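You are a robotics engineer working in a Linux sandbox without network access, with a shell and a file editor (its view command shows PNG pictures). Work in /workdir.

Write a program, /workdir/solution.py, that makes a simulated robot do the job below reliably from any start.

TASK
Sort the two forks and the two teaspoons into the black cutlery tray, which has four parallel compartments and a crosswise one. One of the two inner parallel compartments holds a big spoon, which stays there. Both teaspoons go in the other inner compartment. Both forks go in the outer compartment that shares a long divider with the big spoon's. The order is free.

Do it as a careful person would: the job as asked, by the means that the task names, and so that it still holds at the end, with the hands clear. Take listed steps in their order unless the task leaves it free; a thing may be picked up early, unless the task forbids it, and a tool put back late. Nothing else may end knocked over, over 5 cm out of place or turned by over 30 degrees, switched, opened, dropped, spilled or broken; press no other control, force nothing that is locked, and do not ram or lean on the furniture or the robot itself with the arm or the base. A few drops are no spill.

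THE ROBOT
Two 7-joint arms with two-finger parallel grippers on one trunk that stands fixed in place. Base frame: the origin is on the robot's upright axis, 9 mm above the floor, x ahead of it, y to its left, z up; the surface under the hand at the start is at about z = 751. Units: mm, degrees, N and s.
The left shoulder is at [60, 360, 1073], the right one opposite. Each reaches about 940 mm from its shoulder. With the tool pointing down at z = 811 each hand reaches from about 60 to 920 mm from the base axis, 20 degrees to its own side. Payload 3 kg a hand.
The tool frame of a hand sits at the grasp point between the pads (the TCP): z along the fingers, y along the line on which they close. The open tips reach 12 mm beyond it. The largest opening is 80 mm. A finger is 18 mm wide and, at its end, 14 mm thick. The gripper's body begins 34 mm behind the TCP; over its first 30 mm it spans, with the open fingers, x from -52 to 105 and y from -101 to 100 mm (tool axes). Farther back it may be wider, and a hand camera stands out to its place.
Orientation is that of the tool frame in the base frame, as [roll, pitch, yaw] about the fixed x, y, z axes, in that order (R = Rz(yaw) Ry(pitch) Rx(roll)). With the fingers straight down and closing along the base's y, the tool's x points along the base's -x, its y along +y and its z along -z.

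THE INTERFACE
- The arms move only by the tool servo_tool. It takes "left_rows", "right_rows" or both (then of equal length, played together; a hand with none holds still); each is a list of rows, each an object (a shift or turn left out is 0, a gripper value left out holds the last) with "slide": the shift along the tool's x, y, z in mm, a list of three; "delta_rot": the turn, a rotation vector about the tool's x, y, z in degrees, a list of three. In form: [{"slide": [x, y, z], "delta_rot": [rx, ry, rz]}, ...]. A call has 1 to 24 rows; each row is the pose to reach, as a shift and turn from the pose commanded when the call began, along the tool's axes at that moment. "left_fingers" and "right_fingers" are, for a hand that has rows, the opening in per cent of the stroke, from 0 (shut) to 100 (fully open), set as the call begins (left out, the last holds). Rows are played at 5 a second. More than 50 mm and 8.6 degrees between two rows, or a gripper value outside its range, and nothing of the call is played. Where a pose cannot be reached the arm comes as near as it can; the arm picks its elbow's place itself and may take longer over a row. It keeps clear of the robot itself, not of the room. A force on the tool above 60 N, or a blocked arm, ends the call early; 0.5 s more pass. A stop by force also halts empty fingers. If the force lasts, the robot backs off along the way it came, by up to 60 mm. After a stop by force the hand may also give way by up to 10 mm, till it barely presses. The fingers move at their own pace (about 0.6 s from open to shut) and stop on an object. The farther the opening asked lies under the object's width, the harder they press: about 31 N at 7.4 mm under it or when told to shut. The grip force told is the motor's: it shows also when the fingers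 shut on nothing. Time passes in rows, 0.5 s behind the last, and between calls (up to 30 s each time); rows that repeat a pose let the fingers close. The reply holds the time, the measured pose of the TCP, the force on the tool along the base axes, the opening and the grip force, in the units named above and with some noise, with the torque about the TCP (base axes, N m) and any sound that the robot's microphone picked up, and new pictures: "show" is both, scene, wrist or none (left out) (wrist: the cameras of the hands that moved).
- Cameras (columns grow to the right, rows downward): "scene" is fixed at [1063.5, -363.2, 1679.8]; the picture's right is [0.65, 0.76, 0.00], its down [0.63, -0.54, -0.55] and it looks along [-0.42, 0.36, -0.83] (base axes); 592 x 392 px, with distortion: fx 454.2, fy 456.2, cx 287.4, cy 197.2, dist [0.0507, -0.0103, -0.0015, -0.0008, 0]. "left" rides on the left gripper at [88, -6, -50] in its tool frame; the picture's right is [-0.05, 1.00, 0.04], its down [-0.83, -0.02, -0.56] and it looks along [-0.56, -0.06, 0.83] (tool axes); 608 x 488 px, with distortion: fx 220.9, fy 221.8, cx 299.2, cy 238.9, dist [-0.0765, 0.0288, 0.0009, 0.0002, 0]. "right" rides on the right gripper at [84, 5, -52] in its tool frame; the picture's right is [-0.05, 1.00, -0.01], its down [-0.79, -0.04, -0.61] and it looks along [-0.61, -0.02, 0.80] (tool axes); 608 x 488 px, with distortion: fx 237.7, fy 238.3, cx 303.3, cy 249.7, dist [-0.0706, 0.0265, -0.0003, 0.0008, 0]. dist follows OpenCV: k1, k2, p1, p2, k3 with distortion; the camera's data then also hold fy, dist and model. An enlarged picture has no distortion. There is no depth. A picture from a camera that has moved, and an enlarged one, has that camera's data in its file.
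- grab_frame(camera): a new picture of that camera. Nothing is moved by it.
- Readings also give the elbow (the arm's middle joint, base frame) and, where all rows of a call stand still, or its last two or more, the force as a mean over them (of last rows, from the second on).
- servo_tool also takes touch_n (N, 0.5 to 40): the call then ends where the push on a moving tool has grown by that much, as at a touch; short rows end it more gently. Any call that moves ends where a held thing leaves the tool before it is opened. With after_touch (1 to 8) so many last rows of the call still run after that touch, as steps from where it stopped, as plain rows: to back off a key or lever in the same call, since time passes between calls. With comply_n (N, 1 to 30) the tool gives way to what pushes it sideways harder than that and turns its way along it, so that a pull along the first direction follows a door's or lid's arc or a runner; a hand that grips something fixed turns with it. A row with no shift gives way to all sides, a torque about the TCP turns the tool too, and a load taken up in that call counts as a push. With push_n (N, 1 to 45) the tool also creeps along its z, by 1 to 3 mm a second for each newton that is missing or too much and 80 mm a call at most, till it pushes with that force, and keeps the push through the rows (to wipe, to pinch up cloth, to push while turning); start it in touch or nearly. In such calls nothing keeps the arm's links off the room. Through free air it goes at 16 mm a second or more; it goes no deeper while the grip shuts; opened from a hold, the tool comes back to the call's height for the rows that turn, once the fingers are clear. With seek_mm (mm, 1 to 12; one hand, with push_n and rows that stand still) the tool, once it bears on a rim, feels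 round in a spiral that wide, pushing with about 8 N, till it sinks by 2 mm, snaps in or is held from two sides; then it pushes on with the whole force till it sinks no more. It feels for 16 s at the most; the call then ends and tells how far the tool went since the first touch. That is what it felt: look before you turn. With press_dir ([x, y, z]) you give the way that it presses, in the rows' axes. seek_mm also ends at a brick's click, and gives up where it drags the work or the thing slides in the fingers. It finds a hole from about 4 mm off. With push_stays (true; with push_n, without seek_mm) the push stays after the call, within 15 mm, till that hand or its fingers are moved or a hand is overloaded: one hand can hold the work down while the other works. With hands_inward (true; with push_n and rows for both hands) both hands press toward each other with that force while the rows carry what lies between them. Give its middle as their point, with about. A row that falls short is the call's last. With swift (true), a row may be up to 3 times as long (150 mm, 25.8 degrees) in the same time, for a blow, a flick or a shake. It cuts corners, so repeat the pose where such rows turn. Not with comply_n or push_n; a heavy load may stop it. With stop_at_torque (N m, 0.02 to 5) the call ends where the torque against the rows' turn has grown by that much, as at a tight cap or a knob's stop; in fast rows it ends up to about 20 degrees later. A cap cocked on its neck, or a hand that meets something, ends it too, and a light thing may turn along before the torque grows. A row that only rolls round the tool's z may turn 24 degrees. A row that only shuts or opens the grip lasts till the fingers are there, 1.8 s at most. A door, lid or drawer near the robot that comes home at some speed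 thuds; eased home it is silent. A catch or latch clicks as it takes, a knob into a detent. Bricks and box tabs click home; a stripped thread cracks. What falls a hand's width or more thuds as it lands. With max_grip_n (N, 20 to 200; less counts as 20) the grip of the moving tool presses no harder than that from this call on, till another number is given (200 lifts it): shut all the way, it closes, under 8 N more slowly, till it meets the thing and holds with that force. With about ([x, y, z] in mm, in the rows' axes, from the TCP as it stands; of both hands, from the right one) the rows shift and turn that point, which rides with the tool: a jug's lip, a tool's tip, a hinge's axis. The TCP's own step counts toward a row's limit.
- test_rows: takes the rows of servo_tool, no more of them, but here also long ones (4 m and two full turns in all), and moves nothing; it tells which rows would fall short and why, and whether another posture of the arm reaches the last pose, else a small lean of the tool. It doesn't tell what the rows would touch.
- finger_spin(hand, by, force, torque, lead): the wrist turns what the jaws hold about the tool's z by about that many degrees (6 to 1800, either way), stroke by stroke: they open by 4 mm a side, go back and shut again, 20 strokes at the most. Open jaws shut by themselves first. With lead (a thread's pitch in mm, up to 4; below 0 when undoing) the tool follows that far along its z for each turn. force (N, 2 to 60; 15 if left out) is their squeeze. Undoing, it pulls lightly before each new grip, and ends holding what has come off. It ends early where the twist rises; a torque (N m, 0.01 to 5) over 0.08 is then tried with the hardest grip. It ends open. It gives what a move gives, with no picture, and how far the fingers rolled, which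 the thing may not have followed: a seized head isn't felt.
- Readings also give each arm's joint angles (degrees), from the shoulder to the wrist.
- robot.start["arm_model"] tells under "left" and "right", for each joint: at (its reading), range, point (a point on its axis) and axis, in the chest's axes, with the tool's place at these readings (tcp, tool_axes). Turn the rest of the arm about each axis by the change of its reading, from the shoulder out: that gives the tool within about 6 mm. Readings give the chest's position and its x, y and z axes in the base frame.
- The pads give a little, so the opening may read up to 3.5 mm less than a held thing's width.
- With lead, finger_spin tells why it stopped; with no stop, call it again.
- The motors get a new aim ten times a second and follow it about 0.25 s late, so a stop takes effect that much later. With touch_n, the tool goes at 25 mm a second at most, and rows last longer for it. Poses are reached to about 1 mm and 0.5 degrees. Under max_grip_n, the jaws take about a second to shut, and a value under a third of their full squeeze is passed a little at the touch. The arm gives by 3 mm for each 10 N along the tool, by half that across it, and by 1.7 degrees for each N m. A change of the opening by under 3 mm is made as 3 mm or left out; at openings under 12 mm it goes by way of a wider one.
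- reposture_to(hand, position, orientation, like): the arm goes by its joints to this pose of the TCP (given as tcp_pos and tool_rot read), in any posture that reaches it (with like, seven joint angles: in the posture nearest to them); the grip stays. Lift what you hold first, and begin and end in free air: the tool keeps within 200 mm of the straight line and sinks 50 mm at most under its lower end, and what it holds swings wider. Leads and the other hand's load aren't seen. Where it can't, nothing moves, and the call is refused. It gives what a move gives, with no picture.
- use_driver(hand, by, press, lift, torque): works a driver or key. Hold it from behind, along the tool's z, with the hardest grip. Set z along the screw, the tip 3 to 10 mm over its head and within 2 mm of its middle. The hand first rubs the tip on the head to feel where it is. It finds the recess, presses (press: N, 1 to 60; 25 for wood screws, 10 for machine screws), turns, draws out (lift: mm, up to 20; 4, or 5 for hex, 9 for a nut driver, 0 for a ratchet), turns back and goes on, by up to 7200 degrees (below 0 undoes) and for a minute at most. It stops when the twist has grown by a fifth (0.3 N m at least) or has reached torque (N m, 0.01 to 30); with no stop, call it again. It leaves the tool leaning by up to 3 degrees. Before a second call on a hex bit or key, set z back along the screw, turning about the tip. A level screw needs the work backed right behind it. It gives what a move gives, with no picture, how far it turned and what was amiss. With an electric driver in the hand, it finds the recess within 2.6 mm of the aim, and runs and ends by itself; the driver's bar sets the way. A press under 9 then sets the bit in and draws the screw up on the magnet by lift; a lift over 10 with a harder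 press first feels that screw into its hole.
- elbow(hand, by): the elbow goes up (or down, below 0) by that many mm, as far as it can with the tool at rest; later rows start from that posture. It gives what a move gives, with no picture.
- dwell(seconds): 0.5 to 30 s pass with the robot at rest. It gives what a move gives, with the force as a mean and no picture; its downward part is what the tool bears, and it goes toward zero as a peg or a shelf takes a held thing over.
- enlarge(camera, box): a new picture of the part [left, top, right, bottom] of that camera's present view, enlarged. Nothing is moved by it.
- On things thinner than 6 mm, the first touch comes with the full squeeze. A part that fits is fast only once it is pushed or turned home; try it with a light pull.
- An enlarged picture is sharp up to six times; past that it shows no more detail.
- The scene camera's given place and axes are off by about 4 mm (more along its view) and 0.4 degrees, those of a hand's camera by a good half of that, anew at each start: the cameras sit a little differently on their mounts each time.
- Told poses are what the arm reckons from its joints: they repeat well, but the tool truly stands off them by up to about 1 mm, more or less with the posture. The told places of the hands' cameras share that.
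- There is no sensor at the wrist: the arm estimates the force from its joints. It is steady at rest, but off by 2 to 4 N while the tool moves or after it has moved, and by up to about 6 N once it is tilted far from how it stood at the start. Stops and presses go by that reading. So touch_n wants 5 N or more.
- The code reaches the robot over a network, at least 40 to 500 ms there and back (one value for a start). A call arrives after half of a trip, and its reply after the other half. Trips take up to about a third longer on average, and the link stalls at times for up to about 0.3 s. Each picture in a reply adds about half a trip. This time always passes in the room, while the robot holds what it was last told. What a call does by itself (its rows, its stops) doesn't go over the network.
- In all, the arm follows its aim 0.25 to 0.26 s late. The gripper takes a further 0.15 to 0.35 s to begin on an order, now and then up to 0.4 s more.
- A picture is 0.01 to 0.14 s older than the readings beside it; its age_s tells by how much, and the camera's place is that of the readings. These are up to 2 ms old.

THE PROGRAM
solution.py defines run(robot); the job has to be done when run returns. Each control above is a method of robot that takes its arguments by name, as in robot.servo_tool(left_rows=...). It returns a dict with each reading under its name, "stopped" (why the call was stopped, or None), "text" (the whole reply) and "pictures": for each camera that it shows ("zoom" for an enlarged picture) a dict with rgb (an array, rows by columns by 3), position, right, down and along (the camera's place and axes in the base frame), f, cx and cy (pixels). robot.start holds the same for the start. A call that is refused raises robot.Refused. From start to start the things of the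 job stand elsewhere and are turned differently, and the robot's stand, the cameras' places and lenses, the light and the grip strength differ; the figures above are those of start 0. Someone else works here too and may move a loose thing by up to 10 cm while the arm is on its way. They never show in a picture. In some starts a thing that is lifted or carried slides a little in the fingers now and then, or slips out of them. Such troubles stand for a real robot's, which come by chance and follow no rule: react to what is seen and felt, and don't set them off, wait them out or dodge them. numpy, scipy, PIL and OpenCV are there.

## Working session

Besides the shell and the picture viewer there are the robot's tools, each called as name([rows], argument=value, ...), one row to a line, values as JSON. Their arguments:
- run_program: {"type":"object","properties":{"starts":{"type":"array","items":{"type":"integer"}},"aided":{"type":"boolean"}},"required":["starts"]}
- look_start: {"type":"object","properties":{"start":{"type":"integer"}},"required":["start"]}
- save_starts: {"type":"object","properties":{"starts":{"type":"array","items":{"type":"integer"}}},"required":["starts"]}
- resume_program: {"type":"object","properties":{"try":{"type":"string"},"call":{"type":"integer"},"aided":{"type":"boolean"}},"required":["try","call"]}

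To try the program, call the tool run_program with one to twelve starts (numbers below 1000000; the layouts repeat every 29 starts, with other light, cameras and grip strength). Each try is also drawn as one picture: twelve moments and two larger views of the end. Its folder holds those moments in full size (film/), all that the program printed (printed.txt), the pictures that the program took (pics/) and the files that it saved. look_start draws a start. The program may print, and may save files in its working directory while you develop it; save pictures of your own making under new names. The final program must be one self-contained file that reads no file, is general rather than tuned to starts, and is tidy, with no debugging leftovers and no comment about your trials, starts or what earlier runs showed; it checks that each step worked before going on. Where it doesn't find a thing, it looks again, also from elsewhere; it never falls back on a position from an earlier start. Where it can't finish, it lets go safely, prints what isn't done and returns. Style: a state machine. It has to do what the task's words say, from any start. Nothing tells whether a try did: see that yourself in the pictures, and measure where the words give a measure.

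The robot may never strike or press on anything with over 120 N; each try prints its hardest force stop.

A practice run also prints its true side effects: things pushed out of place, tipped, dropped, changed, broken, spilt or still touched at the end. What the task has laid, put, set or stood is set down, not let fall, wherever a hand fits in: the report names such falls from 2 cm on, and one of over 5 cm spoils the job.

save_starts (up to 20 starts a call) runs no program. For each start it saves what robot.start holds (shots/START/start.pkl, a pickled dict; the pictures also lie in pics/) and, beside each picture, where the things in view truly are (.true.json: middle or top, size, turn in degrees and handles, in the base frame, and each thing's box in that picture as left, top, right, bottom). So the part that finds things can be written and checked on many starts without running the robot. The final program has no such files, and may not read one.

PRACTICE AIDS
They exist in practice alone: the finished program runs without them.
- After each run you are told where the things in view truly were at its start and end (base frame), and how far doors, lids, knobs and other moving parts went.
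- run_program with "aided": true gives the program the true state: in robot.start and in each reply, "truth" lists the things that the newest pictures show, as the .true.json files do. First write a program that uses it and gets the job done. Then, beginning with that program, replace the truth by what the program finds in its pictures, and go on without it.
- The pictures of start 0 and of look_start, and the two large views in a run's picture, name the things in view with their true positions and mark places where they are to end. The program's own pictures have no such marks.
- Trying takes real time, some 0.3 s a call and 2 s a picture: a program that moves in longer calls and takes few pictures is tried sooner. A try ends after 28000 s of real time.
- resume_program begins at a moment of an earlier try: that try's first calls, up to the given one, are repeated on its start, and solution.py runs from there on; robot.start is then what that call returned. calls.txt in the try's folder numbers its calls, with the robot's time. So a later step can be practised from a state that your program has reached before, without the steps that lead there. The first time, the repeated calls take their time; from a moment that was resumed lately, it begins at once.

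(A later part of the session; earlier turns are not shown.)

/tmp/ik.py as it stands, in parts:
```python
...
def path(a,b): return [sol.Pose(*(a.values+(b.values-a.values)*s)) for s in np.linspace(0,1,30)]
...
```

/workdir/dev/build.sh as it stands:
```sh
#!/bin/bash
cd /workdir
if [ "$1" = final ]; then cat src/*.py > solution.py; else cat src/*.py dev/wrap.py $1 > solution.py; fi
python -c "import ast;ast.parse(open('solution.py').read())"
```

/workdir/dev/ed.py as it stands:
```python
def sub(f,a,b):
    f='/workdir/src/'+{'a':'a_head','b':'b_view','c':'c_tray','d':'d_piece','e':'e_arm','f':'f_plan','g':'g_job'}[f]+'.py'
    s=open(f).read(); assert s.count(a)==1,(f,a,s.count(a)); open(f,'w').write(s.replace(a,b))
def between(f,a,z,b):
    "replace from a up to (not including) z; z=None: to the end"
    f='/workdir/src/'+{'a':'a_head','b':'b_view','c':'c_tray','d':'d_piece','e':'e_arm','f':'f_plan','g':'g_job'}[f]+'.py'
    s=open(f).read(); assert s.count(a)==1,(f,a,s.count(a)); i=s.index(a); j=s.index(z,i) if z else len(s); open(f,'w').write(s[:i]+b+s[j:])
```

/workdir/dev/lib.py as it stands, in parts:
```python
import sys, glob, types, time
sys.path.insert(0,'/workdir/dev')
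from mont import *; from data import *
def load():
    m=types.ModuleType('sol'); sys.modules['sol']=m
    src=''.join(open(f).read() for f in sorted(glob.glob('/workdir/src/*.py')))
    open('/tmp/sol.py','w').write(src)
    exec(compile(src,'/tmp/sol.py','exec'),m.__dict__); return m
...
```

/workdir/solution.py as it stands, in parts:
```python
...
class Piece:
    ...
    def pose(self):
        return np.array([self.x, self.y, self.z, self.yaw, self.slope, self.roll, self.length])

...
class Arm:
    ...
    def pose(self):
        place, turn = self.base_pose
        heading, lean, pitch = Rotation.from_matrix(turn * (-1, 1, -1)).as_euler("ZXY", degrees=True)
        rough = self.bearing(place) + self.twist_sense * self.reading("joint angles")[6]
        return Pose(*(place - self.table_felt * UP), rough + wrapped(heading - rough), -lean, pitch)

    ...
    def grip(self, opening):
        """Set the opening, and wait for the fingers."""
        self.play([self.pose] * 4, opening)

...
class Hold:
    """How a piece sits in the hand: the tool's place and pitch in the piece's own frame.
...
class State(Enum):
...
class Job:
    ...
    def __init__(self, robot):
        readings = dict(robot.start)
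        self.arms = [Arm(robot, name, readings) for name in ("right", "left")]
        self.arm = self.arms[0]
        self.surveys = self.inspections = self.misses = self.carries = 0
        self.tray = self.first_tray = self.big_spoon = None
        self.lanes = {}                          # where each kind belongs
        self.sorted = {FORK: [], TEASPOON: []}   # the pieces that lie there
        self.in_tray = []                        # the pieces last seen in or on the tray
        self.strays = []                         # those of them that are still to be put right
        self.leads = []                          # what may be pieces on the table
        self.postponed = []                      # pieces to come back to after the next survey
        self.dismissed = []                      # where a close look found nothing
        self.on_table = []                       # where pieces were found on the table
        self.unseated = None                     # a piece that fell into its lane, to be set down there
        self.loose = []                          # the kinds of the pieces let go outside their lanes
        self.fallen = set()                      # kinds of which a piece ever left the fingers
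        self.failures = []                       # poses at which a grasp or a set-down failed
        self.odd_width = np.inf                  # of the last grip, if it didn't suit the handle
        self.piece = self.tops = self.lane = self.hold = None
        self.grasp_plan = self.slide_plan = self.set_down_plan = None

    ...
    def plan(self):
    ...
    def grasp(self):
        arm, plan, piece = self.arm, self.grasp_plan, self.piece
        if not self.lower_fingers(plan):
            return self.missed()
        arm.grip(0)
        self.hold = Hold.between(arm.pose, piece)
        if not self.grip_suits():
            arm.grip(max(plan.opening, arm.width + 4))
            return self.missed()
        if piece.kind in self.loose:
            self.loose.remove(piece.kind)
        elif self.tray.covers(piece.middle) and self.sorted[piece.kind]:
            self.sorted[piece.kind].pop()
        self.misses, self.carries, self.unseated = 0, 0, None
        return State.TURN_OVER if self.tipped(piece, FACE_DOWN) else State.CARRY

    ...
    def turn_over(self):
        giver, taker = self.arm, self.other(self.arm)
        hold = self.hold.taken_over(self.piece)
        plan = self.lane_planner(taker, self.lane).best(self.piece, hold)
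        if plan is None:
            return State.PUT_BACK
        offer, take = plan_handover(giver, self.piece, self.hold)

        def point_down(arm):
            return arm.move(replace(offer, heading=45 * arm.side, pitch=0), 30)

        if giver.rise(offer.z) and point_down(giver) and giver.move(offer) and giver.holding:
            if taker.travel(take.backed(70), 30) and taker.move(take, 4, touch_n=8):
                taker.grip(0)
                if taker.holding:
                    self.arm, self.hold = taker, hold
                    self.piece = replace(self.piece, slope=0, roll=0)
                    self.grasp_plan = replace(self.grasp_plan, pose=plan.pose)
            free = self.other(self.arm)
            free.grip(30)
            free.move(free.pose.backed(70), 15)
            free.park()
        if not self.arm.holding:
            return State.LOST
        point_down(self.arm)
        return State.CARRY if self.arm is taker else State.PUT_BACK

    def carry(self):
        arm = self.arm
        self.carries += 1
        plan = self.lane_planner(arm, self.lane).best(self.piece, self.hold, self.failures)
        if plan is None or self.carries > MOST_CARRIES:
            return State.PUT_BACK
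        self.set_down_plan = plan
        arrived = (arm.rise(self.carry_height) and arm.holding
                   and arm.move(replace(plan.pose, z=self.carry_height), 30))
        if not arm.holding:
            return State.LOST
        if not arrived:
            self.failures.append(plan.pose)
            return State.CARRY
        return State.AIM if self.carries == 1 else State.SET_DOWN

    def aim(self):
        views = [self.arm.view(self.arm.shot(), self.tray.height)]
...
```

View /workdir/runs/015_start73/film.png

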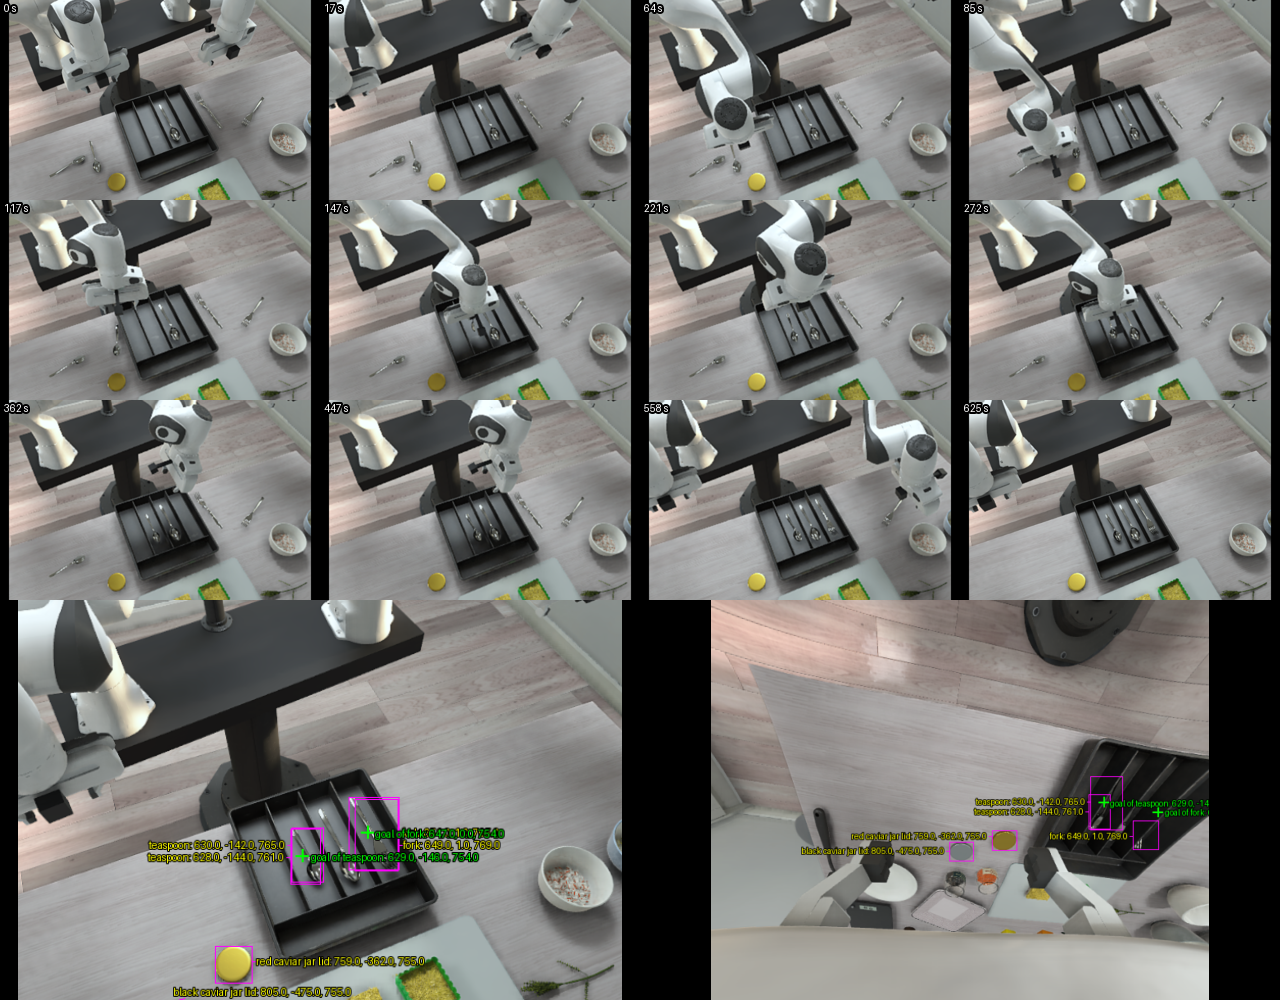

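```bash
cd /workdir && cat > /tmp/ed3.py <<'E'
import sys; sys.path.insert(0,'/workdir/dev')
from ed import *
sub('g','''        self.fallen = set()                      # kinds of which a piece ever left the fingers
''','''        self.fallen = set()                      # kinds of which a piece ever slipped or fell
''')
sub('g','''        self.piece = self.tops = self.lane = self.hold = None
''','''        self.piece = self.tops = self.lane = self.hold = self.held_width = None
''')
sub('g','''        self.hold = Hold.between(arm.pose, piece)
''','''        self.hold, self.held_width = Hold.between(arm.pose, piece), arm.width
''')
sub('g','''        if not self.arm.holding:
            return State.LOST
        if arm.pose.z > slow_from + 3:
            self.failures.append(plan.pose)
            return State.REFIND_TRAY
''','''        if not arm.holding:
            return State.LOST
        if arm.pose.z > slow_from + 3:
            self.failures.append(plan.pose)
            return State.REFIND_TRAY
        if arm.width < self.held_width - 2:
            self.fallen.add(kind)
''')
sub('g','''        if not self.arm.holding:
            return State.LOST
        arm.grip(plan.opening)''','''        if not arm.holding:
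            return State.LOST
        arm.grip(plan.opening)''')
E
python /tmp/ed3.py && dev/build.sh final && tail -8 solution.py && cp solution.py dev/final_v1.py
```

```text
        return State.END


def run(robot):
    job = Job(robot)
    state = State.SURVEY
    while state is not State.END:
        state = job.step(state)
```

run_program(starts=[18,19,20,21,22,23])

```text
start 18: the program ran to its end; ended at 334 s after 130 calls; force stops 0; side effects: none; picture: runs/016_start18/film.png
truly, at the start (base frame, mm): fork middle [597.0, 155.0, 764.0], turned 161.0 degrees; cutlery tray top [643.0, 27.0, 758.0], turned -95.0 degrees; fork middle [724.0, 449.0, 764.0], turned 145.0 degrees; teaspoon middle [611.0, -296.0, 760.0], turned -49.0 degrees; cutlery tray top [631.0, -109.0, 758.0], turned -95.0 degrees; teaspoon middle [516.0, -590.0, 760.0], turned -136.0 degrees; red caviar jar lid middle [771.0, -320.0, 758.0], turned -65.0 degrees; black caviar jar lid middle [810.0, -467.0, 758.0], turned -91.0 degrees; opened jar of red caviar middle [870.0, -356.0, 780.0], turned -114.0 degrees; cutlery tray middle [667.0, -78.0, 780.0], turned -95.0 degrees; spoon middle [637.0, -41.0, 767.0], turned -5.0 degrees
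truly, at the end (base frame, mm): fork middle [643.0, 26.0, 768.0], turned -5.0 degrees; cutlery tray top [643.0, 26.0, 758.0], turned -95.0 degrees; fork middle [643.0, 25.0, 772.0], turned -4.0 degrees; teaspoon middle [631.0, -109.0, 765.0], turned -6.0 degrees; cutlery tray top [631.0, -109.0, 758.0], turned -95.0 degrees; teaspoon middle [632.0, -108.0, 769.0], turned -5.0 degrees; black caviar jar lid middle [810.0, -467.0, 758.0], turned -91.0 degrees; red caviar jar lid middle [771.0, -320.0, 758.0], turned -65.0 degrees

start 19: the program ran to its end; ended at 293 s after 134 calls; force stops 0; side effects: none; picture: runs/016_start19/film.png
truly, at the start (base frame, mm): fork middle [671.0, 290.0, 776.0], turned -1.0 degrees; cutlery tray top [643.0, 141.0, 769.0], turned -90.0 degrees; fork middle [597.0, 455.0, 776.0], turned -64.0 degrees; teaspoon middle [720.0, -204.0, 773.0], turned 88.0 degrees; cutlery tray top [642.0, 7.0, 769.0], turned -90.0 degrees; teaspoon middle [752.0, -355.0, 773.0], turned 149.0 degrees; spoon middle [642.0, 74.0, 778.0], turned 0.0 degrees; cutlery tray middle [676.0, 40.0, 789.0], turned -90.0 degrees; red caviar jar lid middle [804.0, -222.0, 770.0], turned -129.0 degrees; bowl of chopped crab stick middle [910.0, 356.0, 802.0], turned -60.0 degrees
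truly, at the end (base frame, mm): fork middle [646.0, 142.0, 783.0], turned 0.0 degrees; cutlery tray top [643.0, 142.0, 769.0], turned -90.0 degrees; fork middle [646.0, 142.0, 779.0], turned 0.0 degrees; teaspoon middle [641.0, 6.0, 776.0], turned -1.0 degrees; cutlery tray top [642.0, 7.0, 769.0], turned -90.0 degrees; teaspoon middle [642.0, 4.0, 780.0], turned -3.0 degrees; bowl of chopped egg middle [829.0, 577.0, 802.0], turned -75.0 degrees

start 20: the program ran to its end; ended at 299 s after 130 calls; force stops 0; side effects: none; picture: runs/016_start20/film.png
truly, at the start (base frame, mm): fork middle [747.0, 403.0, 781.0], turned -106.0 degrees; cutlery tray top [617.0, 191.0, 774.0], turned -88.0 degrees; fork middle [578.0, 511.0, 781.0], turned -77.0 degrees; teaspoon middle [546.0, -212.0, 776.0], turned 89.0 degrees; cutlery tray top [622.0, 50.0, 774.0], turned -88.0 degrees; teaspoon middle [677.0, -404.0, 776.0], turned -84.0 degrees; cutlery tray middle [656.0, 87.0, 796.0], turned -88.0 degrees; spoon middle [619.0, 120.0, 783.0], turned 2.0 degrees; red caviar jar lid middle [793.0, -185.0, 774.0], turned -137.0 degrees; bowl of chopped crab stick middle [877.0, 321.0, 806.0], turned -96.0 degrees; black caviar jar lid middle [764.0, -366.0, 774.0], turned -125.0 degrees
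truly, at the end (base frame, mm): fork middle [620.0, 197.0, 785.0], turned -179.0 degrees; cutlery tray top [617.0, 192.0, 774.0], turned -88.0 degrees; fork middle [620.0, 193.0, 789.0], turned -178.0 degrees; teaspoon middle [622.0, 58.0, 783.0], turned -1.0 degrees; cutlery tray top [622.0, 52.0, 774.0], turned -88.0 degrees; teaspoon middle [621.0, 52.0, 781.0], turned 2.0 degrees; black caviar jar lid middle [764.0, -366.0, 774.0], turned -125.0 degrees

start 21: the program ran to its end; ended at 388 s after 173 calls; force stops 0; side effects: none; picture: runs/016_start21/film.png
truly, at the start (base frame, mm): fork middle [611.0, 368.0, 779.0], turned -150.0 degrees; cutlery tray top [669.0, -13.0, 772.0], turned 86.0 degrees; fork middle [585.0, 543.0, 779.0], turned 126.0 degrees; teaspoon middle [667.0, -163.0, 775.0], turned 82.0 degrees; cutlery tray top [680.0, 133.0, 772.0], turned 86.0 degrees; teaspoon middle [772.0, -374.0, 775.0], turned -85.0 degrees; red caviar jar lid middle [802.0, -187.0, 773.0], turned -136.0 degrees; spoon middle [674.0, 60.0, 781.0], turned 176.0 degrees; cutlery tray middle [643.0, 99.0, 792.0], turned 86.0 degrees; black caviar jar lid middle [913.0, -269.0, 773.0], turned -73.0 degrees; opened jar of red caviar middle [948.0, -182.0, 795.0], turned -102.0 degrees; opened jar of black caviar middle [1015.0, -248.0, 795.0], turned -152.0 degrees
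truly, at the end (base frame, mm): fork middle [671.0, -14.0, 787.0], turned 175.0 degrees; cutlery tray top [669.0, -13.0, 772.0], turned 86.0 degrees; fork middle [672.0, -12.0, 783.0], turned 176.0 degrees; teaspoon middle [655.0, 135.0, 779.0], turned 175.0 degrees; cutlery tray top [680.0, 133.0, 772.0], turned 86.0 degrees; teaspoon middle [654.0, 141.0, 781.0], turned 178.0 degrees; bowl of chopped egg middle [810.0, 603.0, 805.0], turned -140.0 degrees

start 22: the program ran to its end; ended at 371 s after 168 calls; force stops 0; side effects: none; picture: runs/016_start22/film.png
truly, at the start (base frame, mm): fork middle [693.0, 177.0, 768.0], turned -154.0 degrees; cutlery tray top [624.0, 57.0, 762.0], turned -95.0 degrees; fork middle [728.0, 345.0, 768.0], turned 171.0 degrees; teaspoon middle [605.0, -239.0, 765.0], turned -5.0 degrees; cutlery tray top [612.0, -83.0, 762.0], turned -95.0 degrees; teaspoon middle [647.0, -367.0, 765.0], turned -149.0 degrees; red caviar jar lid middle [759.0, -294.0, 762.0], turned -135.0 degrees; cutlery tray middle [646.0, -51.0, 785.0], turned -95.0 degrees; spoon middle [618.0, -13.0, 771.0], turned -5.0 degrees; black caviar jar lid middle [783.0, -463.0, 762.0], turned -135.0 degrees; opened jar of red caviar middle [920.0, -369.0, 785.0], turned -91.0 degrees; layered salad portion middle [950.0, -146.0, 773.0]; bowl of chopped crab stick middle [941.0, 217.0, 794.0], turned -50.0 degrees
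truly, at the end (base frame, mm): fork middle [626.0, 57.0, 777.0], turned -5.0 degrees; cutlery tray top [624.0, 57.0, 762.0], turned -95.0 degrees; fork middle [627.0, 57.0, 773.0], turned -5.0 degrees; teaspoon middle [615.0, -86.0, 769.0], turned -7.0 degrees; cutlery tray top [612.0, -83.0, 762.0], turned -95.0 degrees; teaspoon middle [617.0, -80.0, 771.0], turned -10.0 degrees; black caviar jar lid middle [783.0, -463.0, 762.0], turned -135.0 degrees; red caviar jar lid middle [759.0, -294.0, 762.0], turned -135.0 degrees

start 23: the program ran to its end; ended at 358 s after 144 calls; force stops 0; side effects: none; picture: runs/016_start23/film.png
truly, at the start (base frame, mm): fork middle [704.0, 158.0, 774.0], turned -178.0 degrees; cutlery tray top [695.0, 36.0, 767.0], turned -94.0 degrees; fork middle [841.0, 370.0, 774.0], turned 60.0 degrees; teaspoon middle [688.0, -281.0, 770.0], turned -142.0 degrees; cutlery tray top [686.0, -95.0, 767.0], turned -94.0 degrees; teaspoon middle [596.0, -602.0, 770.0], turned -32.0 degrees; spoon middle [690.0, -30.0, 776.0], turned -4.0 degrees; cutlery tray middle [721.0, -65.0, 787.0], turned -94.0 degrees
truly, at the end (base frame, mm): fork middle [694.0, 37.0, 778.0], turned -3.0 degrees; cutlery tray top [694.0, 36.0, 767.0], turned -94.0 degrees; fork middle [696.0, 39.0, 782.0], turned -3.0 degrees; teaspoon middle [685.0, -102.0, 776.0], turned -2.0 degrees; cutlery tray top [685.0, -95.0, 767.0], turned -94.0 degrees; teaspoon middle [684.0, -96.0, 774.0], turned -5.0 degrees; black caviar jar lid middle [850.0, -456.0, 768.0], turned -83.0 degrees
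```

run_program(starts=[24,25,26,27,28])

```text
start 24: the program ran to its end; ended at 341 s after 147 calls; force stops 0; side effects: none; picture: runs/017_start24/film.png
truly, at the start (base frame, mm): fork middle [686.0, 359.0, 777.0], turned -179.0 degrees; cutlery tray top [690.0, 202.0, 770.0], turned -88.0 degrees; fork middle [587.0, 574.0, 777.0], turned -32.0 degrees; teaspoon middle [719.0, -126.0, 773.0], turned -24.0 degrees; cutlery tray top [695.0, 71.0, 770.0], turned -88.0 degrees; teaspoon middle [655.0, -313.0, 773.0], turned 128.0 degrees; spoon middle [693.0, 137.0, 779.0], turned 2.0 degrees; bowl of chopped egg middle [823.0, 597.0, 802.0], turned -126.0 degrees; cutlery tray middle [724.0, 105.0, 790.0], turned -88.0 degrees
truly, at the end (base frame, mm): fork middle [688.0, 204.0, 785.0], turned 2.0 degrees; cutlery tray top [689.0, 202.0, 770.0], turned -88.0 degrees; fork middle [688.0, 203.0, 781.0], turned 3.0 degrees; teaspoon middle [695.0, 72.0, 777.0], turned 2.0 degrees; cutlery tray top [694.0, 71.0, 770.0], turned -88.0 degrees; teaspoon middle [697.0, 65.0, 779.0], turned 5.0 degrees; bowl of chopped egg middle [823.0, 597.0, 802.0], turned -126.0 degrees

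start 25: the program ran to its end; ended at 342 s after 162 calls; force stops 0; side effects: none; picture: runs/017_start25/film.png
truly, at the start (base frame, mm): fork middle [591.0, 335.0, 762.0], turned 37.0 degrees; cutlery tray top [619.0, 153.0, 756.0], turned -85.0 degrees; fork middle [549.0, 517.0, 762.0], turned -143.0 degrees; teaspoon middle [580.0, -181.0, 759.0], turned -179.0 degrees; cutlery tray top [630.0, 19.0, 756.0], turned -85.0 degrees; teaspoon middle [768.0, -542.0, 759.0], turned 113.0 degrees; cutlery tray middle [658.0, 55.0, 778.0], turned -85.0 degrees; spoon middle [624.0, 86.0, 765.0], turned 5.0 degrees; red caviar jar lid middle [795.0, -232.0, 757.0], turned -72.0 degrees; black caviar jar lid middle [875.0, -318.0, 757.0], turned -47.0 degrees
truly, at the end (base frame, mm): fork middle [618.0, 154.0, 770.0], turned 6.0 degrees; cutlery tray top [619.0, 153.0, 756.0], turned -85.0 degrees; fork middle [620.0, 156.0, 766.0], turned 5.0 degrees; teaspoon middle [629.0, 20.0, 763.0], turned 4.0 degrees; cutlery tray top [630.0, 19.0, 756.0], turned -85.0 degrees; teaspoon middle [630.0, 21.0, 767.0], turned 7.0 degrees; bowl of chopped egg middle [831.0, 554.0, 789.0], turned -115.0 degrees
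truly, parts that move: kitchen scale tare button slides from 0 (shut) to 2 (open) mm: -0 at the start, -0 to -0 on the way, -0 at the end

start 26: the program ran to its end; ended at 266 s after 127 calls; force stops 0; side effects: none; picture: runs/017_start26/film.png
truly, at the start (base frame, mm): fork middle [674.0, 299.0, 764.0], turned 160.0 degrees; cutlery tray top [647.0, -87.0, 757.0], turned 83.0 degrees; fork middle [703.0, 571.0, 764.0], turned -133.0 degrees; teaspoon middle [667.0, -200.0, 759.0], turned -171.0 degrees; cutlery tray top [663.0, 40.0, 757.0], turned 83.0 degrees; teaspoon middle [763.0, -383.0, 759.0], turned -88.0 degrees; cutlery tray middle [624.0, 12.0, 778.0], turned 83.0 degrees; bowl of chopped crab stick middle [855.0, 359.0, 789.0], turned -80.0 degrees; red caviar jar lid middle [786.0, -235.0, 757.0], turned -114.0 degrees; spoon middle [655.0, -24.0, 765.0], turned 173.0 degrees; black caviar jar lid middle [831.0, -318.0, 757.0], turned -99.0 degrees; opened jar of red caviar middle [896.0, -230.0, 779.0], turned -68.0 degrees; large square mould middle [954.0, 107.0, 778.0], turned -85.0 degrees
truly, at the end (base frame, mm): fork middle [649.0, -89.0, 772.0], turned 174.0 degrees; cutlery tray top [646.0, -89.0, 757.0], turned 83.0 degrees; fork middle [649.0, -91.0, 768.0], turned 173.0 degrees; teaspoon middle [662.0, 36.0, 764.0], turned 173.0 degrees; cutlery tray top [663.0, 38.0, 757.0], turned 83.0 degrees; teaspoon middle [661.0, 42.0, 766.0], turned 176.0 degrees

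start 27: the program ran to its end; ended at 392 s after 181 calls; force stops 0; side effects: none; picture: runs/017_start27/film.png
truly, at the start (base frame, mm): fork middle [638.0, 361.0, 772.0], turned 15.0 degrees; cutlery tray top [813.0, 104.0, 765.0], turned 176.0 degrees; fork middle [569.0, 518.0, 772.0], turned -31.0 degrees; teaspoon middle [701.0, -182.0, 768.0], turned 155.0 degrees; cutlery tray top [685.0, 112.0, 765.0], turned 176.0 degrees; teaspoon middle [766.0, -404.0, 768.0], turned -102.0 degrees; black caviar jar lid middle [814.0, -249.0, 765.0], turned -75.0 degrees; red caviar jar lid middle [860.0, -173.0, 765.0], turned -84.0 degrees; cutlery tray middle [715.0, 79.0, 786.0], turned 176.0 degrees
truly, at the end (base frame, mm): fork middle [810.0, 103.0, 776.0], turned 87.0 degrees; cutlery tray top [807.0, 104.0, 765.0], turned 177.0 degrees; fork middle [807.0, 105.0, 780.0], turned 87.0 degrees; teaspoon middle [680.0, 102.0, 772.0], turned -93.0 degrees; cutlery tray top [680.0, 112.0, 765.0], turned 177.0 degrees; teaspoon middle [679.0, 100.0, 776.0], turned -91.0 degrees

start 28: the program ran to its end; ended at 462 s after 196 calls; force stops 0; side effects: cutlery tray was pushed out of place; dessert spoon was pushed out of place; cutlery tray is still touched; picture: runs/017_start28/film.png
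truly, at the start (base frame, mm): fork middle [656.0, 286.0, 767.0], turned 179.0 degrees; cutlery tray top [767.0, 23.0, 759.0], turned 178.0 degrees; fork middle [657.0, 432.0, 767.0], turned 1.0 degrees; teaspoon middle [575.0, -292.0, 762.0], turned -106.0 degrees; cutlery tray top [639.0, 28.0, 759.0], turned 178.0 degrees; teaspoon middle [769.0, -521.0, 762.0], turned -116.0 degrees; cutlery tray middle [670.0, -8.0, 780.0], turned 178.0 degrees; spoon middle [703.0, 25.0, 768.0], turned -92.0 degrees; bowl of chopped crab stick middle [894.0, 332.0, 792.0], turned -104.0 degrees
truly, at the end (base frame, mm): fork middle [656.0, 286.0, 767.0], turned 179.0 degrees; cutlery tray top [519.0, -617.0, 1060.0], turned 90.0 degrees; fork middle [657.0, 432.0, 767.0], turned 1.0 degrees; teaspoon middle [535.0, -488.0, 1064.0], turned -177.0 degrees; cutlery tray top [519.0, -490.0, 1061.0], turned 90.0 degrees; teaspoon middle [769.0, -521.0, 762.0], turned -116.0 degrees; cutlery tray middle [490.0, -522.0, 1088.0], turned 90.0 degrees; spoon middle [565.0, -550.0, 1060.0], turned 180.0 degrees; black caviar jar lid middle [793.0, -336.0, 760.0], turned -119.0 degrees
Not done: 2 fork(s) not laid in the right compartment.
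Not done: 1 teaspoon(s) not laid in the right compartment.
```

```bash
cd /workdir && ls runs/016_start21 runs/016_start21/film; cat runs/016_*/printed.txt; sed -n 30,44p runs/016_start21/calls.txt | cut -c1-220
```

```text
runs/016_start21:
calls.txt
film
film.png
pics
printed.txt
solution.py

runs/016_start21/film:
00_0s.png
01_18s.png
02_54s.png
03_72s.png
04_92s.png
05_123s.png
06_149s.png
07_193s.png
08_243s.png
09_290s.png
10_340s.png
11_388s.png
30 60.1 s enlarge
31 65.2 s servo_tool
32 65.4 s grab_frame
33 69.7 s servo_tool
34 72.3 s servo_tool
35 73.2 s servo_tool
36 75.2 s servo_tool
37 77.7 s servo_tool
38 81.7 s servo_tool
39 81.9 s grab_frame
40 86.1 s servo_tool
41 90.0 s servo_tool
42 92.2 s servo_tool
43 94.7 s servo_tool
44 96.8 s servo_tool
```

View /workdir/runs/017_start28/film.png

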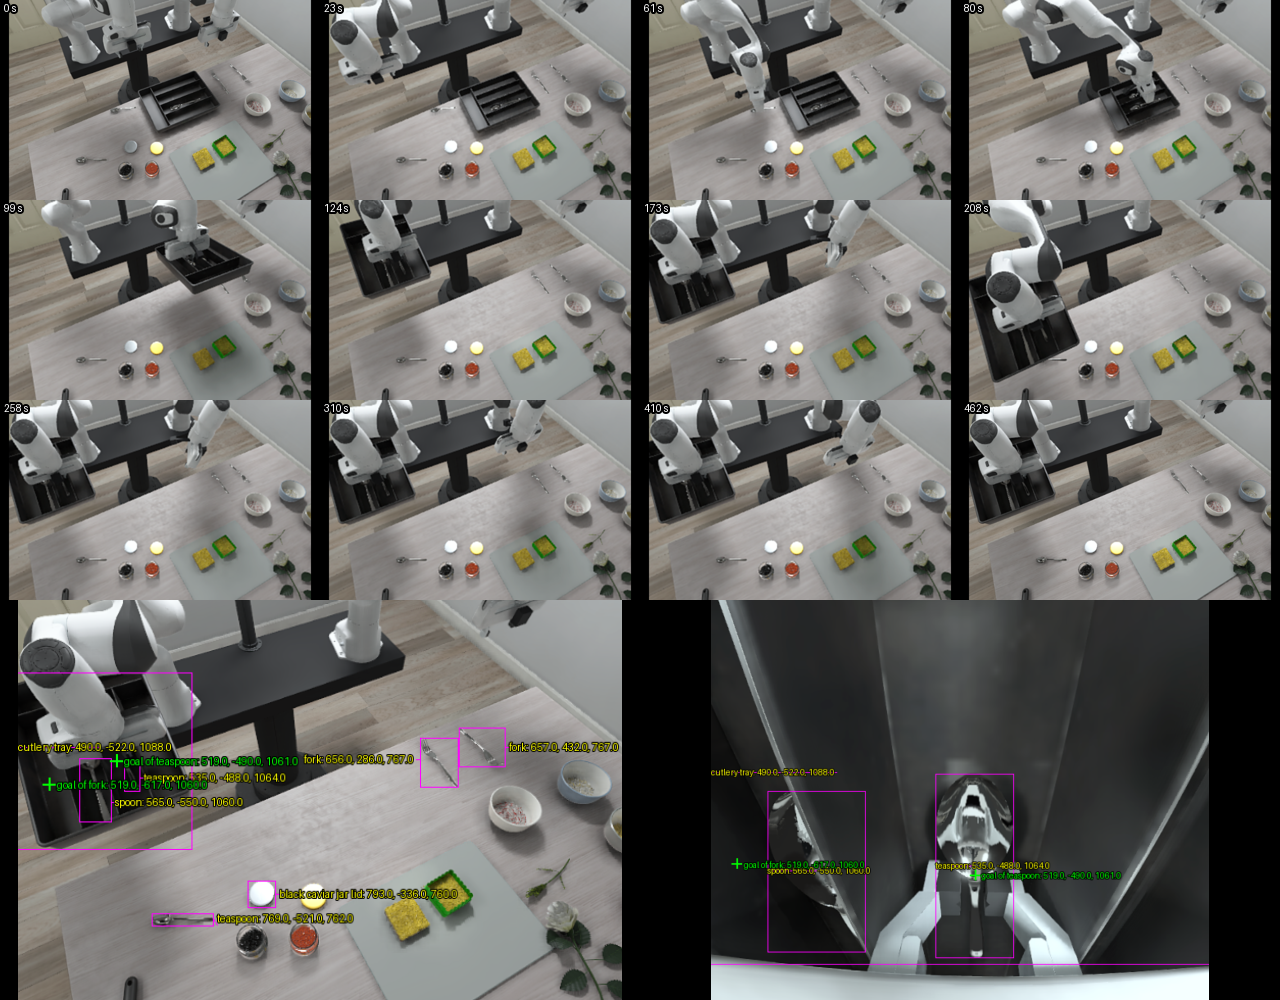

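```bash
cd /workdir && sed -n 24,70p runs/017_start28/calls.txt | tr '\n' ';'; ls runs/017_start28/pics | grep png | head -40 | tr '\n' ' '; dev/build.sh
```

```text
24 50.5 s servo_tool;25 53.7 s servo_tool;26 53.9 s grab_frame;27 54.1 s enlarge;28 55.8 s servo_tool;29 55.9 s grab_frame;30 56.2 s enlarge;31 61.0 s servo_tool;32 61.2 s grab_frame;33 65.3 s servo_tool;34 67.9 s servo_tool;35 68.9 s servo_tool;36 70.7 s servo_tool;37 73.0 s servo_tool;38 76.2 s servo_tool;39 76.3 s grab_frame;40 80.5 s servo_tool;41 83.7 s servo_tool;42 85.5 s servo_tool;43 87.8 s servo_tool;44 91.2 s servo_tool;45 91.3 s grab_frame;46 91.6 s enlarge;47 94.2 s servo_tool;48 94.4 s grab_frame;49 94.6 s enlarge;50 99.2 s servo_tool;51 99.3 s grab_frame;52 99.5 s enlarge;53 101.9 s servo_tool;54 102.1 s grab_frame;55 102.3 s enlarge;56 109.3 s servo_tool;57 111.6 s servo_tool;58 111.7 s grab_frame;59 116.0 s servo_tool;60 116.2 s grab_frame;61 120.5 s servo_tool;62 120.7 s grab_frame;63 124.2 s servo_tool;64 124.3 s grab_frame;65 128.2 s servo_tool;66 128.4 s grab_frame;67 131.2 s servo_tool;68 131.3 s grab_frame;69 137.3 s servo_tool;70 137.5 s grab_frame;000_left.png 000_right.png 000_scene.png 003_right.png 006_right.png 008_right.png 010_right.png 013_left.png 015_left.png 017_left.png 020_left.png 023_left.png 024_zoom.png 026_left.png 027_zoom.png 031_right.png 032_zoom.png 035_right.png 036_zoom.png 039_right.png 048_right.png 057_right.png 058_zoom.png 060_right.png 061_zoom.png 064_right.png 065_zoom.png 067_right.png 068_zoom.png 072_right.png 075_right.png 077_right.png 080_right.png 082_right.png 085_right.png 087_left.png 090_left.png 092_left.png 095_left.png 097_left.png 
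```

run_program(starts=[28,27,26], aided=true)

```text
start 28: the program ran to its end; ended at 494 s after 196 calls; force stops 0; side effects: cutlery tray was pushed out of place; dessert spoon was pushed out of place; cutlery tray is still touched; picture: runs/018_start28/film.png
truly, at the start (base frame, mm): fork middle [656.0, 286.0, 767.0], turned 179.0 degrees; cutlery tray top [767.0, 23.0, 759.0], turned 178.0 degrees; fork middle [657.0, 432.0, 767.0], turned 1.0 degrees; teaspoon middle [575.0, -292.0, 762.0], turned -106.0 degrees; cutlery tray top [639.0, 28.0, 759.0], turned 178.0 degrees; teaspoon middle [769.0, -521.0, 762.0], turned -116.0 degrees; cutlery tray middle [670.0, -8.0, 780.0], turned 178.0 degrees; spoon middle [703.0, 25.0, 768.0], turned -92.0 degrees; bowl of chopped crab stick middle [894.0, 332.0, 792.0], turned -104.0 degrees
truly, at the end (base frame, mm): fork middle [656.0, 286.0, 767.0], turned 179.0 degrees; cutlery tray top [518.0, -617.0, 1061.0], turned 90.0 degrees; fork middle [657.0, 432.0, 767.0], turned 1.0 degrees; teaspoon middle [535.0, -488.0, 1065.0], turned -177.0 degrees; cutlery tray top [518.0, -489.0, 1062.0], turned 90.0 degrees; teaspoon middle [769.0, -521.0, 762.0], turned -116.0 degrees; cutlery tray middle [489.0, -521.0, 1089.0], turned 90.0 degrees; spoon middle [565.0, -550.0, 1061.0], turned 180.0 degrees; black caviar jar lid middle [793.0, -336.0, 760.0], turned -119.0 degrees
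Not done: 2 fork(s) not laid in the right compartment.
Not done: 1 teaspoon(s) not laid in the right compartment.
ST iagcdTSTSTSTSTSF

start 27: the program ran to its end; ended at 342 s after 166 calls; force stops 0; side effects: none; picture: runs/018_start27/film.png
truly, at the start (base frame, mm): fork middle [638.0, 361.0, 772.0], turned 15.0 degrees; cutlery tray top [813.0, 104.0, 765.0], turned 176.0 degrees; fork middle [569.0, 518.0, 772.0], turned -31.0 degrees; teaspoon middle [701.0, -182.0, 768.0], turned 155.0 degrees; cutlery tray top [685.0, 112.0, 765.0], turned 176.0 degrees; teaspoon middle [766.0, -404.0, 768.0], turned -102.0 degrees; black caviar jar lid middle [814.0, -249.0, 765.0], turned -75.0 degrees; red caviar jar lid middle [860.0, -173.0, 765.0], turned -84.0 degrees; cutlery tray middle [715.0, 79.0, 786.0], turned 176.0 degrees
truly, at the end (base frame, mm): fork middle [805.0, 107.0, 776.0], turned 87.0 degrees; cutlery tray top [799.0, 104.0, 765.0], turned 177.0 degrees; fork middle [797.0, 108.0, 778.0], turned 85.0 degrees; teaspoon middle [687.0, 90.0, 772.0], turned -100.0 degrees; cutlery tray top [672.0, 111.0, 765.0], turned 177.0 degrees; teaspoon middle [671.0, 102.0, 772.0], turned -109.0 degrees
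ST iagc<LOST> iai iagcdT iagcdT iagc<LOST> iagcdT iagcdT F

start 26: the program ran to its end; ended at 258 s after 127 calls; force stops 0; side effects: none; picture: runs/018_start26/film.png
truly, at the start (base frame, mm): fork middle [674.0, 299.0, 764.0], turned 160.0 degrees; cutlery tray top [647.0, -87.0, 757.0], turned 83.0 degrees; fork middle [703.0, 571.0, 764.0], turned -133.0 degrees; teaspoon middle [667.0, -200.0, 759.0], turned -171.0 degrees; cutlery tray top [663.0, 40.0, 757.0], turned 83.0 degrees; teaspoon middle [763.0, -383.0, 759.0], turned -88.0 degrees; cutlery tray middle [624.0, 12.0, 778.0], turned 83.0 degrees; bowl of chopped crab stick middle [855.0, 359.0, 789.0], turned -80.0 degrees; red caviar jar lid middle [786.0, -235.0, 757.0], turned -114.0 degrees; spoon middle [655.0, -24.0, 765.0], turned 173.0 degrees; black caviar jar lid middle [831.0, -318.0, 757.0], turned -99.0 degrees; opened jar of red caviar middle [896.0, -230.0, 779.0], turned -68.0 degrees; large square mould middle [954.0, 107.0, 778.0], turned -85.0 degrees
truly, at the end (base frame, mm): fork middle [647.0, -88.0, 772.0], turned 173.0 degrees; cutlery tray top [647.0, -87.0, 757.0], turned 83.0 degrees; fork middle [650.0, -89.0, 768.0], turned 173.0 degrees; teaspoon middle [662.0, 36.0, 764.0], turned 174.0 degrees; cutlery tray top [663.0, 40.0, 757.0], turned 83.0 degrees; teaspoon middle [662.0, 39.0, 767.0], turned 172.0 degrees
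ST iagcdT iagcdT iagcdT iagcdT F
```

```bash
cd /workdir && cat > dev/sd.py <<'E'
"set-down calls: pose, width, force"
import sys,pickle,glob,re,numpy as np
for d in sorted(sum([glob.glob('/workdir/runs/'+a) for a in sys.argv[1:]],[])):
    L=pickle.load(open(d+'/log.pkl','rb')); tr=open(d+'/trace.txt').read().split('\n')
    print(d.split('/')[-1],[l.split(' tray ')[1] for l in tr if ' tray ' in l][1], [(t['size'],t['foot_top_z']) for t in L['start']['truth'] if t['name']=='cutlery tray' and 'centre' in t])
    M=L['marks']
    for k,(n,st) in enumerate(M):
        if st=='SET_DOWN':
            c=[m for m in M[:k] if m[1]=='CARRY'][-1][0]
            print(' ',[l for l in tr if l.startswith(f'{c} CARRY')][0])
            for name,kw,rep in L['calls'][n:M[k+1][0]+1]:
                h='left' if 'left_rows' in kw else 'right'
                print('     ',rep[h+'_tcp_pos'],rep[h+'_width'],rep[h+'_finger_force'],rep[h+'_ft_force'],rep[h+'_moment'],(rep['stopped'] or '')[:14],rep.get('sound') or '')
E
python dev/sd.py '018_*'
```

```text
018_start26 622.7 11.4 172.6 383.4 270.7 54.0 n[0, 0] (9s) [([272.0, 386.0, 52.0], [752.0, 804.0])]
  36 CARRY l hold 2,13,-0,1 c2.1 [645 -88 17 -7 0 0] low22 w5.8 (0s)
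      [644.6, -89.1, 784.7] 5.8 20.6 [1.1, 1.5, 2.3] [-0.28, 0.24, 0.08]  
      [645.3, -88.0, 776.4] 6.0 19.8 [2.6, 0.0, 4.0] [-0.1, 0.38, 0.0]  
      [644.9, -87.9, 775.0] 12.8 0.0 [1.6, 0.1, 2.6] [-0.21, 0.27, -0.07]  
      [644.0, -87.4, 852.2] 12.8 0.1 [1.2, 1.3, 1.2] [-0.2, 0.32, -0.06]  
      [635.7, -38.5, 1043.7] 79.9 0.0 [1.3, 0.4, 3.8] [-0.06, 0.14, 0.05]  
  62 CARRY l hold 2,14,-0,1 c1.4 [645 -88 18 -7 0 0] low21 w6.0 (0s)
      [645.0, -87.9, 785.9] 6.0 19.7 [2.2, 2.7, 2.8] [-0.58, 0.32, 0.09]  
      [645.0, -88.2, 780.7] 6.0 20.3 [0.5, 3.4, 3.1] [-0.39, 0.1, 0.01] stopped in row 
      [644.9, -88.1, 780.7] 12.9 0.1 [1.6, 2.5, 3.4] [-0.36, 0.28, 0.08]  
      [644.8, -88.0, 852.3] 12.9 0.0 [1.3, 1.4, 0.8] [-0.22, 0.42, 0.06]  
      [637.3, -38.4, 1043.8] 79.6 0.1 [1.7, 0.7, 2.5] [-0.08, 0.38, 0.08]  
  87 CARRY r hold 1,17,-0,1 c0.3 [661 39 21 -7 0 0] low21 w5.3 (0s)
      [661.0, 39.0, 788.3] 5.3 19.6 [0.0, 0.5, 2.0] [-0.31, -0.05, -0.01]  
      [660.9, 38.8, 773.5] 5.3 19.7 [0.3, 1.4, 0.8] [-0.18, -0.1, 0.07]  
      [660.9, 39.0, 773.7] 10.5 0.1 [0.7, 2.1, 1.0] [-0.07, -0.11, 0.09]  
      [661.6, 38.5, 851.1] 12.2 0.0 [-0.3, 0.1, 1.4] [-0.08, -0.08, -0.16]  
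      [673.9, 37.9, 1043.8] 79.9 0.1 [0.0, -0.3, 0.8] [-0.11, -0.19, -0.06]  
  113 CARRY r hold 1,14,0,1 c1.7 [663 40 18 -7 0 0] low22 w5.1 (0s)
      [662.9, 39.8, 785.1] 5.1 20.2 [-0.2, 0.8, 0.9] [-0.31, -0.16, -0.1]  
      [663.4, 40.5, 781.9] 5.1 20.6 [0.7, 0.9, 1.5] [-0.09, 0.02, -0.06] stopped in row 
      [663.5, 40.6, 781.9] 12.1 0.1 [0.5, 0.8, 0.3] [-0.26, -0.08, -0.08]  
      [662.9, 39.9, 851.6] 12.1 0.1 [0.3, 0.0, 0.1] [-0.03, -0.22, -0.09]  
      [675.3, 38.9, 1043.9] 79.7 0.0 [1.0, -0.1, 0.5] [0.01, 0.02, -0.09]  
018_start27 714.1 79.6 266.3 341.2 272.2 49.1 n[0, 0] (9s) [([272.0, 341.0, 50.0], [761.0, 811.0])]
  62 CARRY l hold 1,16,-0,1 c2.6 [814 109 20 -94 -3 0] low19 w6.2 (0s)
      [813.9, 109.6, 795.7] 6.2 23.9 [-0.7, -0.3, -0.5] [0.06, -0.04, 0.22]  
      [814.4, 109.3, 780.3] 6.3 24.0 [-0.8, -1.1, 2.3] [0.18, -0.02, 0.06]  
      [814.5, 109.3, 779.1] 12.3 0.1 [-0.1, -0.6, 0.3] [0.08, 0.07, 0.13]  
      [814.5, 109.2, 860.0] 12.3 0.0 [0.1, 0.3, 0.1] [0.07, 0.08, -0.03]  
      [740.4, 38.4, 1056.6] 79.8 0.1 [0.0, -1.8, -1.0] [0.18, -0.06, 0.1]  
  87 CARRY l hold 1,14,0,-1 c2.8 [812 110 18 86 0 0] low18 w5.9 (0s)
      [811.0, 109.3, 795.0] 5.9 24.0 [0.3, 0.3, 0.7] [0.11, 0.02, 0.09]  
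      [812.4, 109.6, 788.4] 5.9 23.8 [-0.2, -0.1, 0.4] [0.07, -0.07, 0.08] stopped in row 
      [811.9, 109.2, 788.4] 13.0 0.1 [1.0, 0.2, 2.2] [0.13, 0.01, 0.12]  
      [811.8, 108.6, 860.1] 12.9 0.2 [0.1, 0.5, -0.2] [0.01, -0.05, 0.0]  
      [750.4, 74.9, 1056.8] 80.0 0.0 [1.0, 2.3, 0.8] [-0.05, 0.07, 0.11]  
  125 CARRY r hold 1,18,0,1 c0.5 [683 88 22 86 0 0] low18 w5.0 (0s)
      [683.2, 87.4, 798.6] 5.0 24.3 [-0.6, 0.3, -3.7] [-0.02, -0.09, 0.04]  
      [683.2, 88.3, 782.3] 5.0 23.2 [-3.0, -2.4, 1.1] [0.13, -0.38, 0.04]  
      [683.1, 88.4, 782.3] 10.4 0.2 [-2.8, -2.4, -2.7] [0.26, -0.42, 0.04]  
      [682.3, 87.6, 858.1] 12.0 0.1 [-0.6, 0.5, -3.3] [-0.08, -0.04, -0.04]  
      [682.4, 87.7, 860.5] 12.0 0.1 [-0.8, 0.6, -4.1] [-0.1, -0.06, -0.02]  
  151 CARRY r hold 1,14,0,1 c0.1 [672 105 18 86 0 0] low18 w5.2 (0s)
      [671.6, 104.3, 794.5] 5.2 24.2 [0.9, 0.4, -3.0] [-0.11, 0.08, 0.05]  
      [672.8, 104.8, 788.2] 5.2 23.6 [-1.4, -1.9, -1.8] [0.09, -0.18, 0.01] stopped in row 
      [671.6, 104.1, 788.4] 12.2 0.1 [0.1, 1.1, -2.0] [-0.2, 0.03, -0.01]  
      [672.0, 104.5, 860.1] 12.2 0.0 [-1.7, 1.8, -1.3] [-0.28, -0.15, 0.06]  
      [662.5, 112.0, 1054.5] 80.0 0.0 [-2.4, 0.6, -4.5] [0.02, -0.36, 0.02]  
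018_start28 669.9 -6.2 267.9 369.5 271.5 49.6 n[0, 0] (9s) [([272.0, 370.0, 50.0], [755.0, 805.0])]
  36 CARRY r hold 1,14,-0,1 c0.0 [639 28 18 88 0 0] low18 w4.6 (0s)
      [638.8, 27.9, 788.9] 4.6 61.9 [0.8, -1.0, 1.3] [0.29, 0.26, 0.16]  
      [639.4, 28.2, 772.9] 4.6 61.6 [0.8, -0.6, 1.2] [0.27, 0.26, -0.15]  
      [639.4, 28.2, 772.6] 10.4 0.0 [-0.1, -0.6, 2.0] [0.16, -0.02, -0.2]  
      [638.8, 27.6, 853.0] 10.4 0.0 [-0.7, -2.2, -4.1] [0.44, 0.29, 0.02]  
      [610.5, -13.5, 1045.5] 10.6 0.1 [-1.8, -1.3, -4.4] [0.19, 0.16, -0.01]  
```

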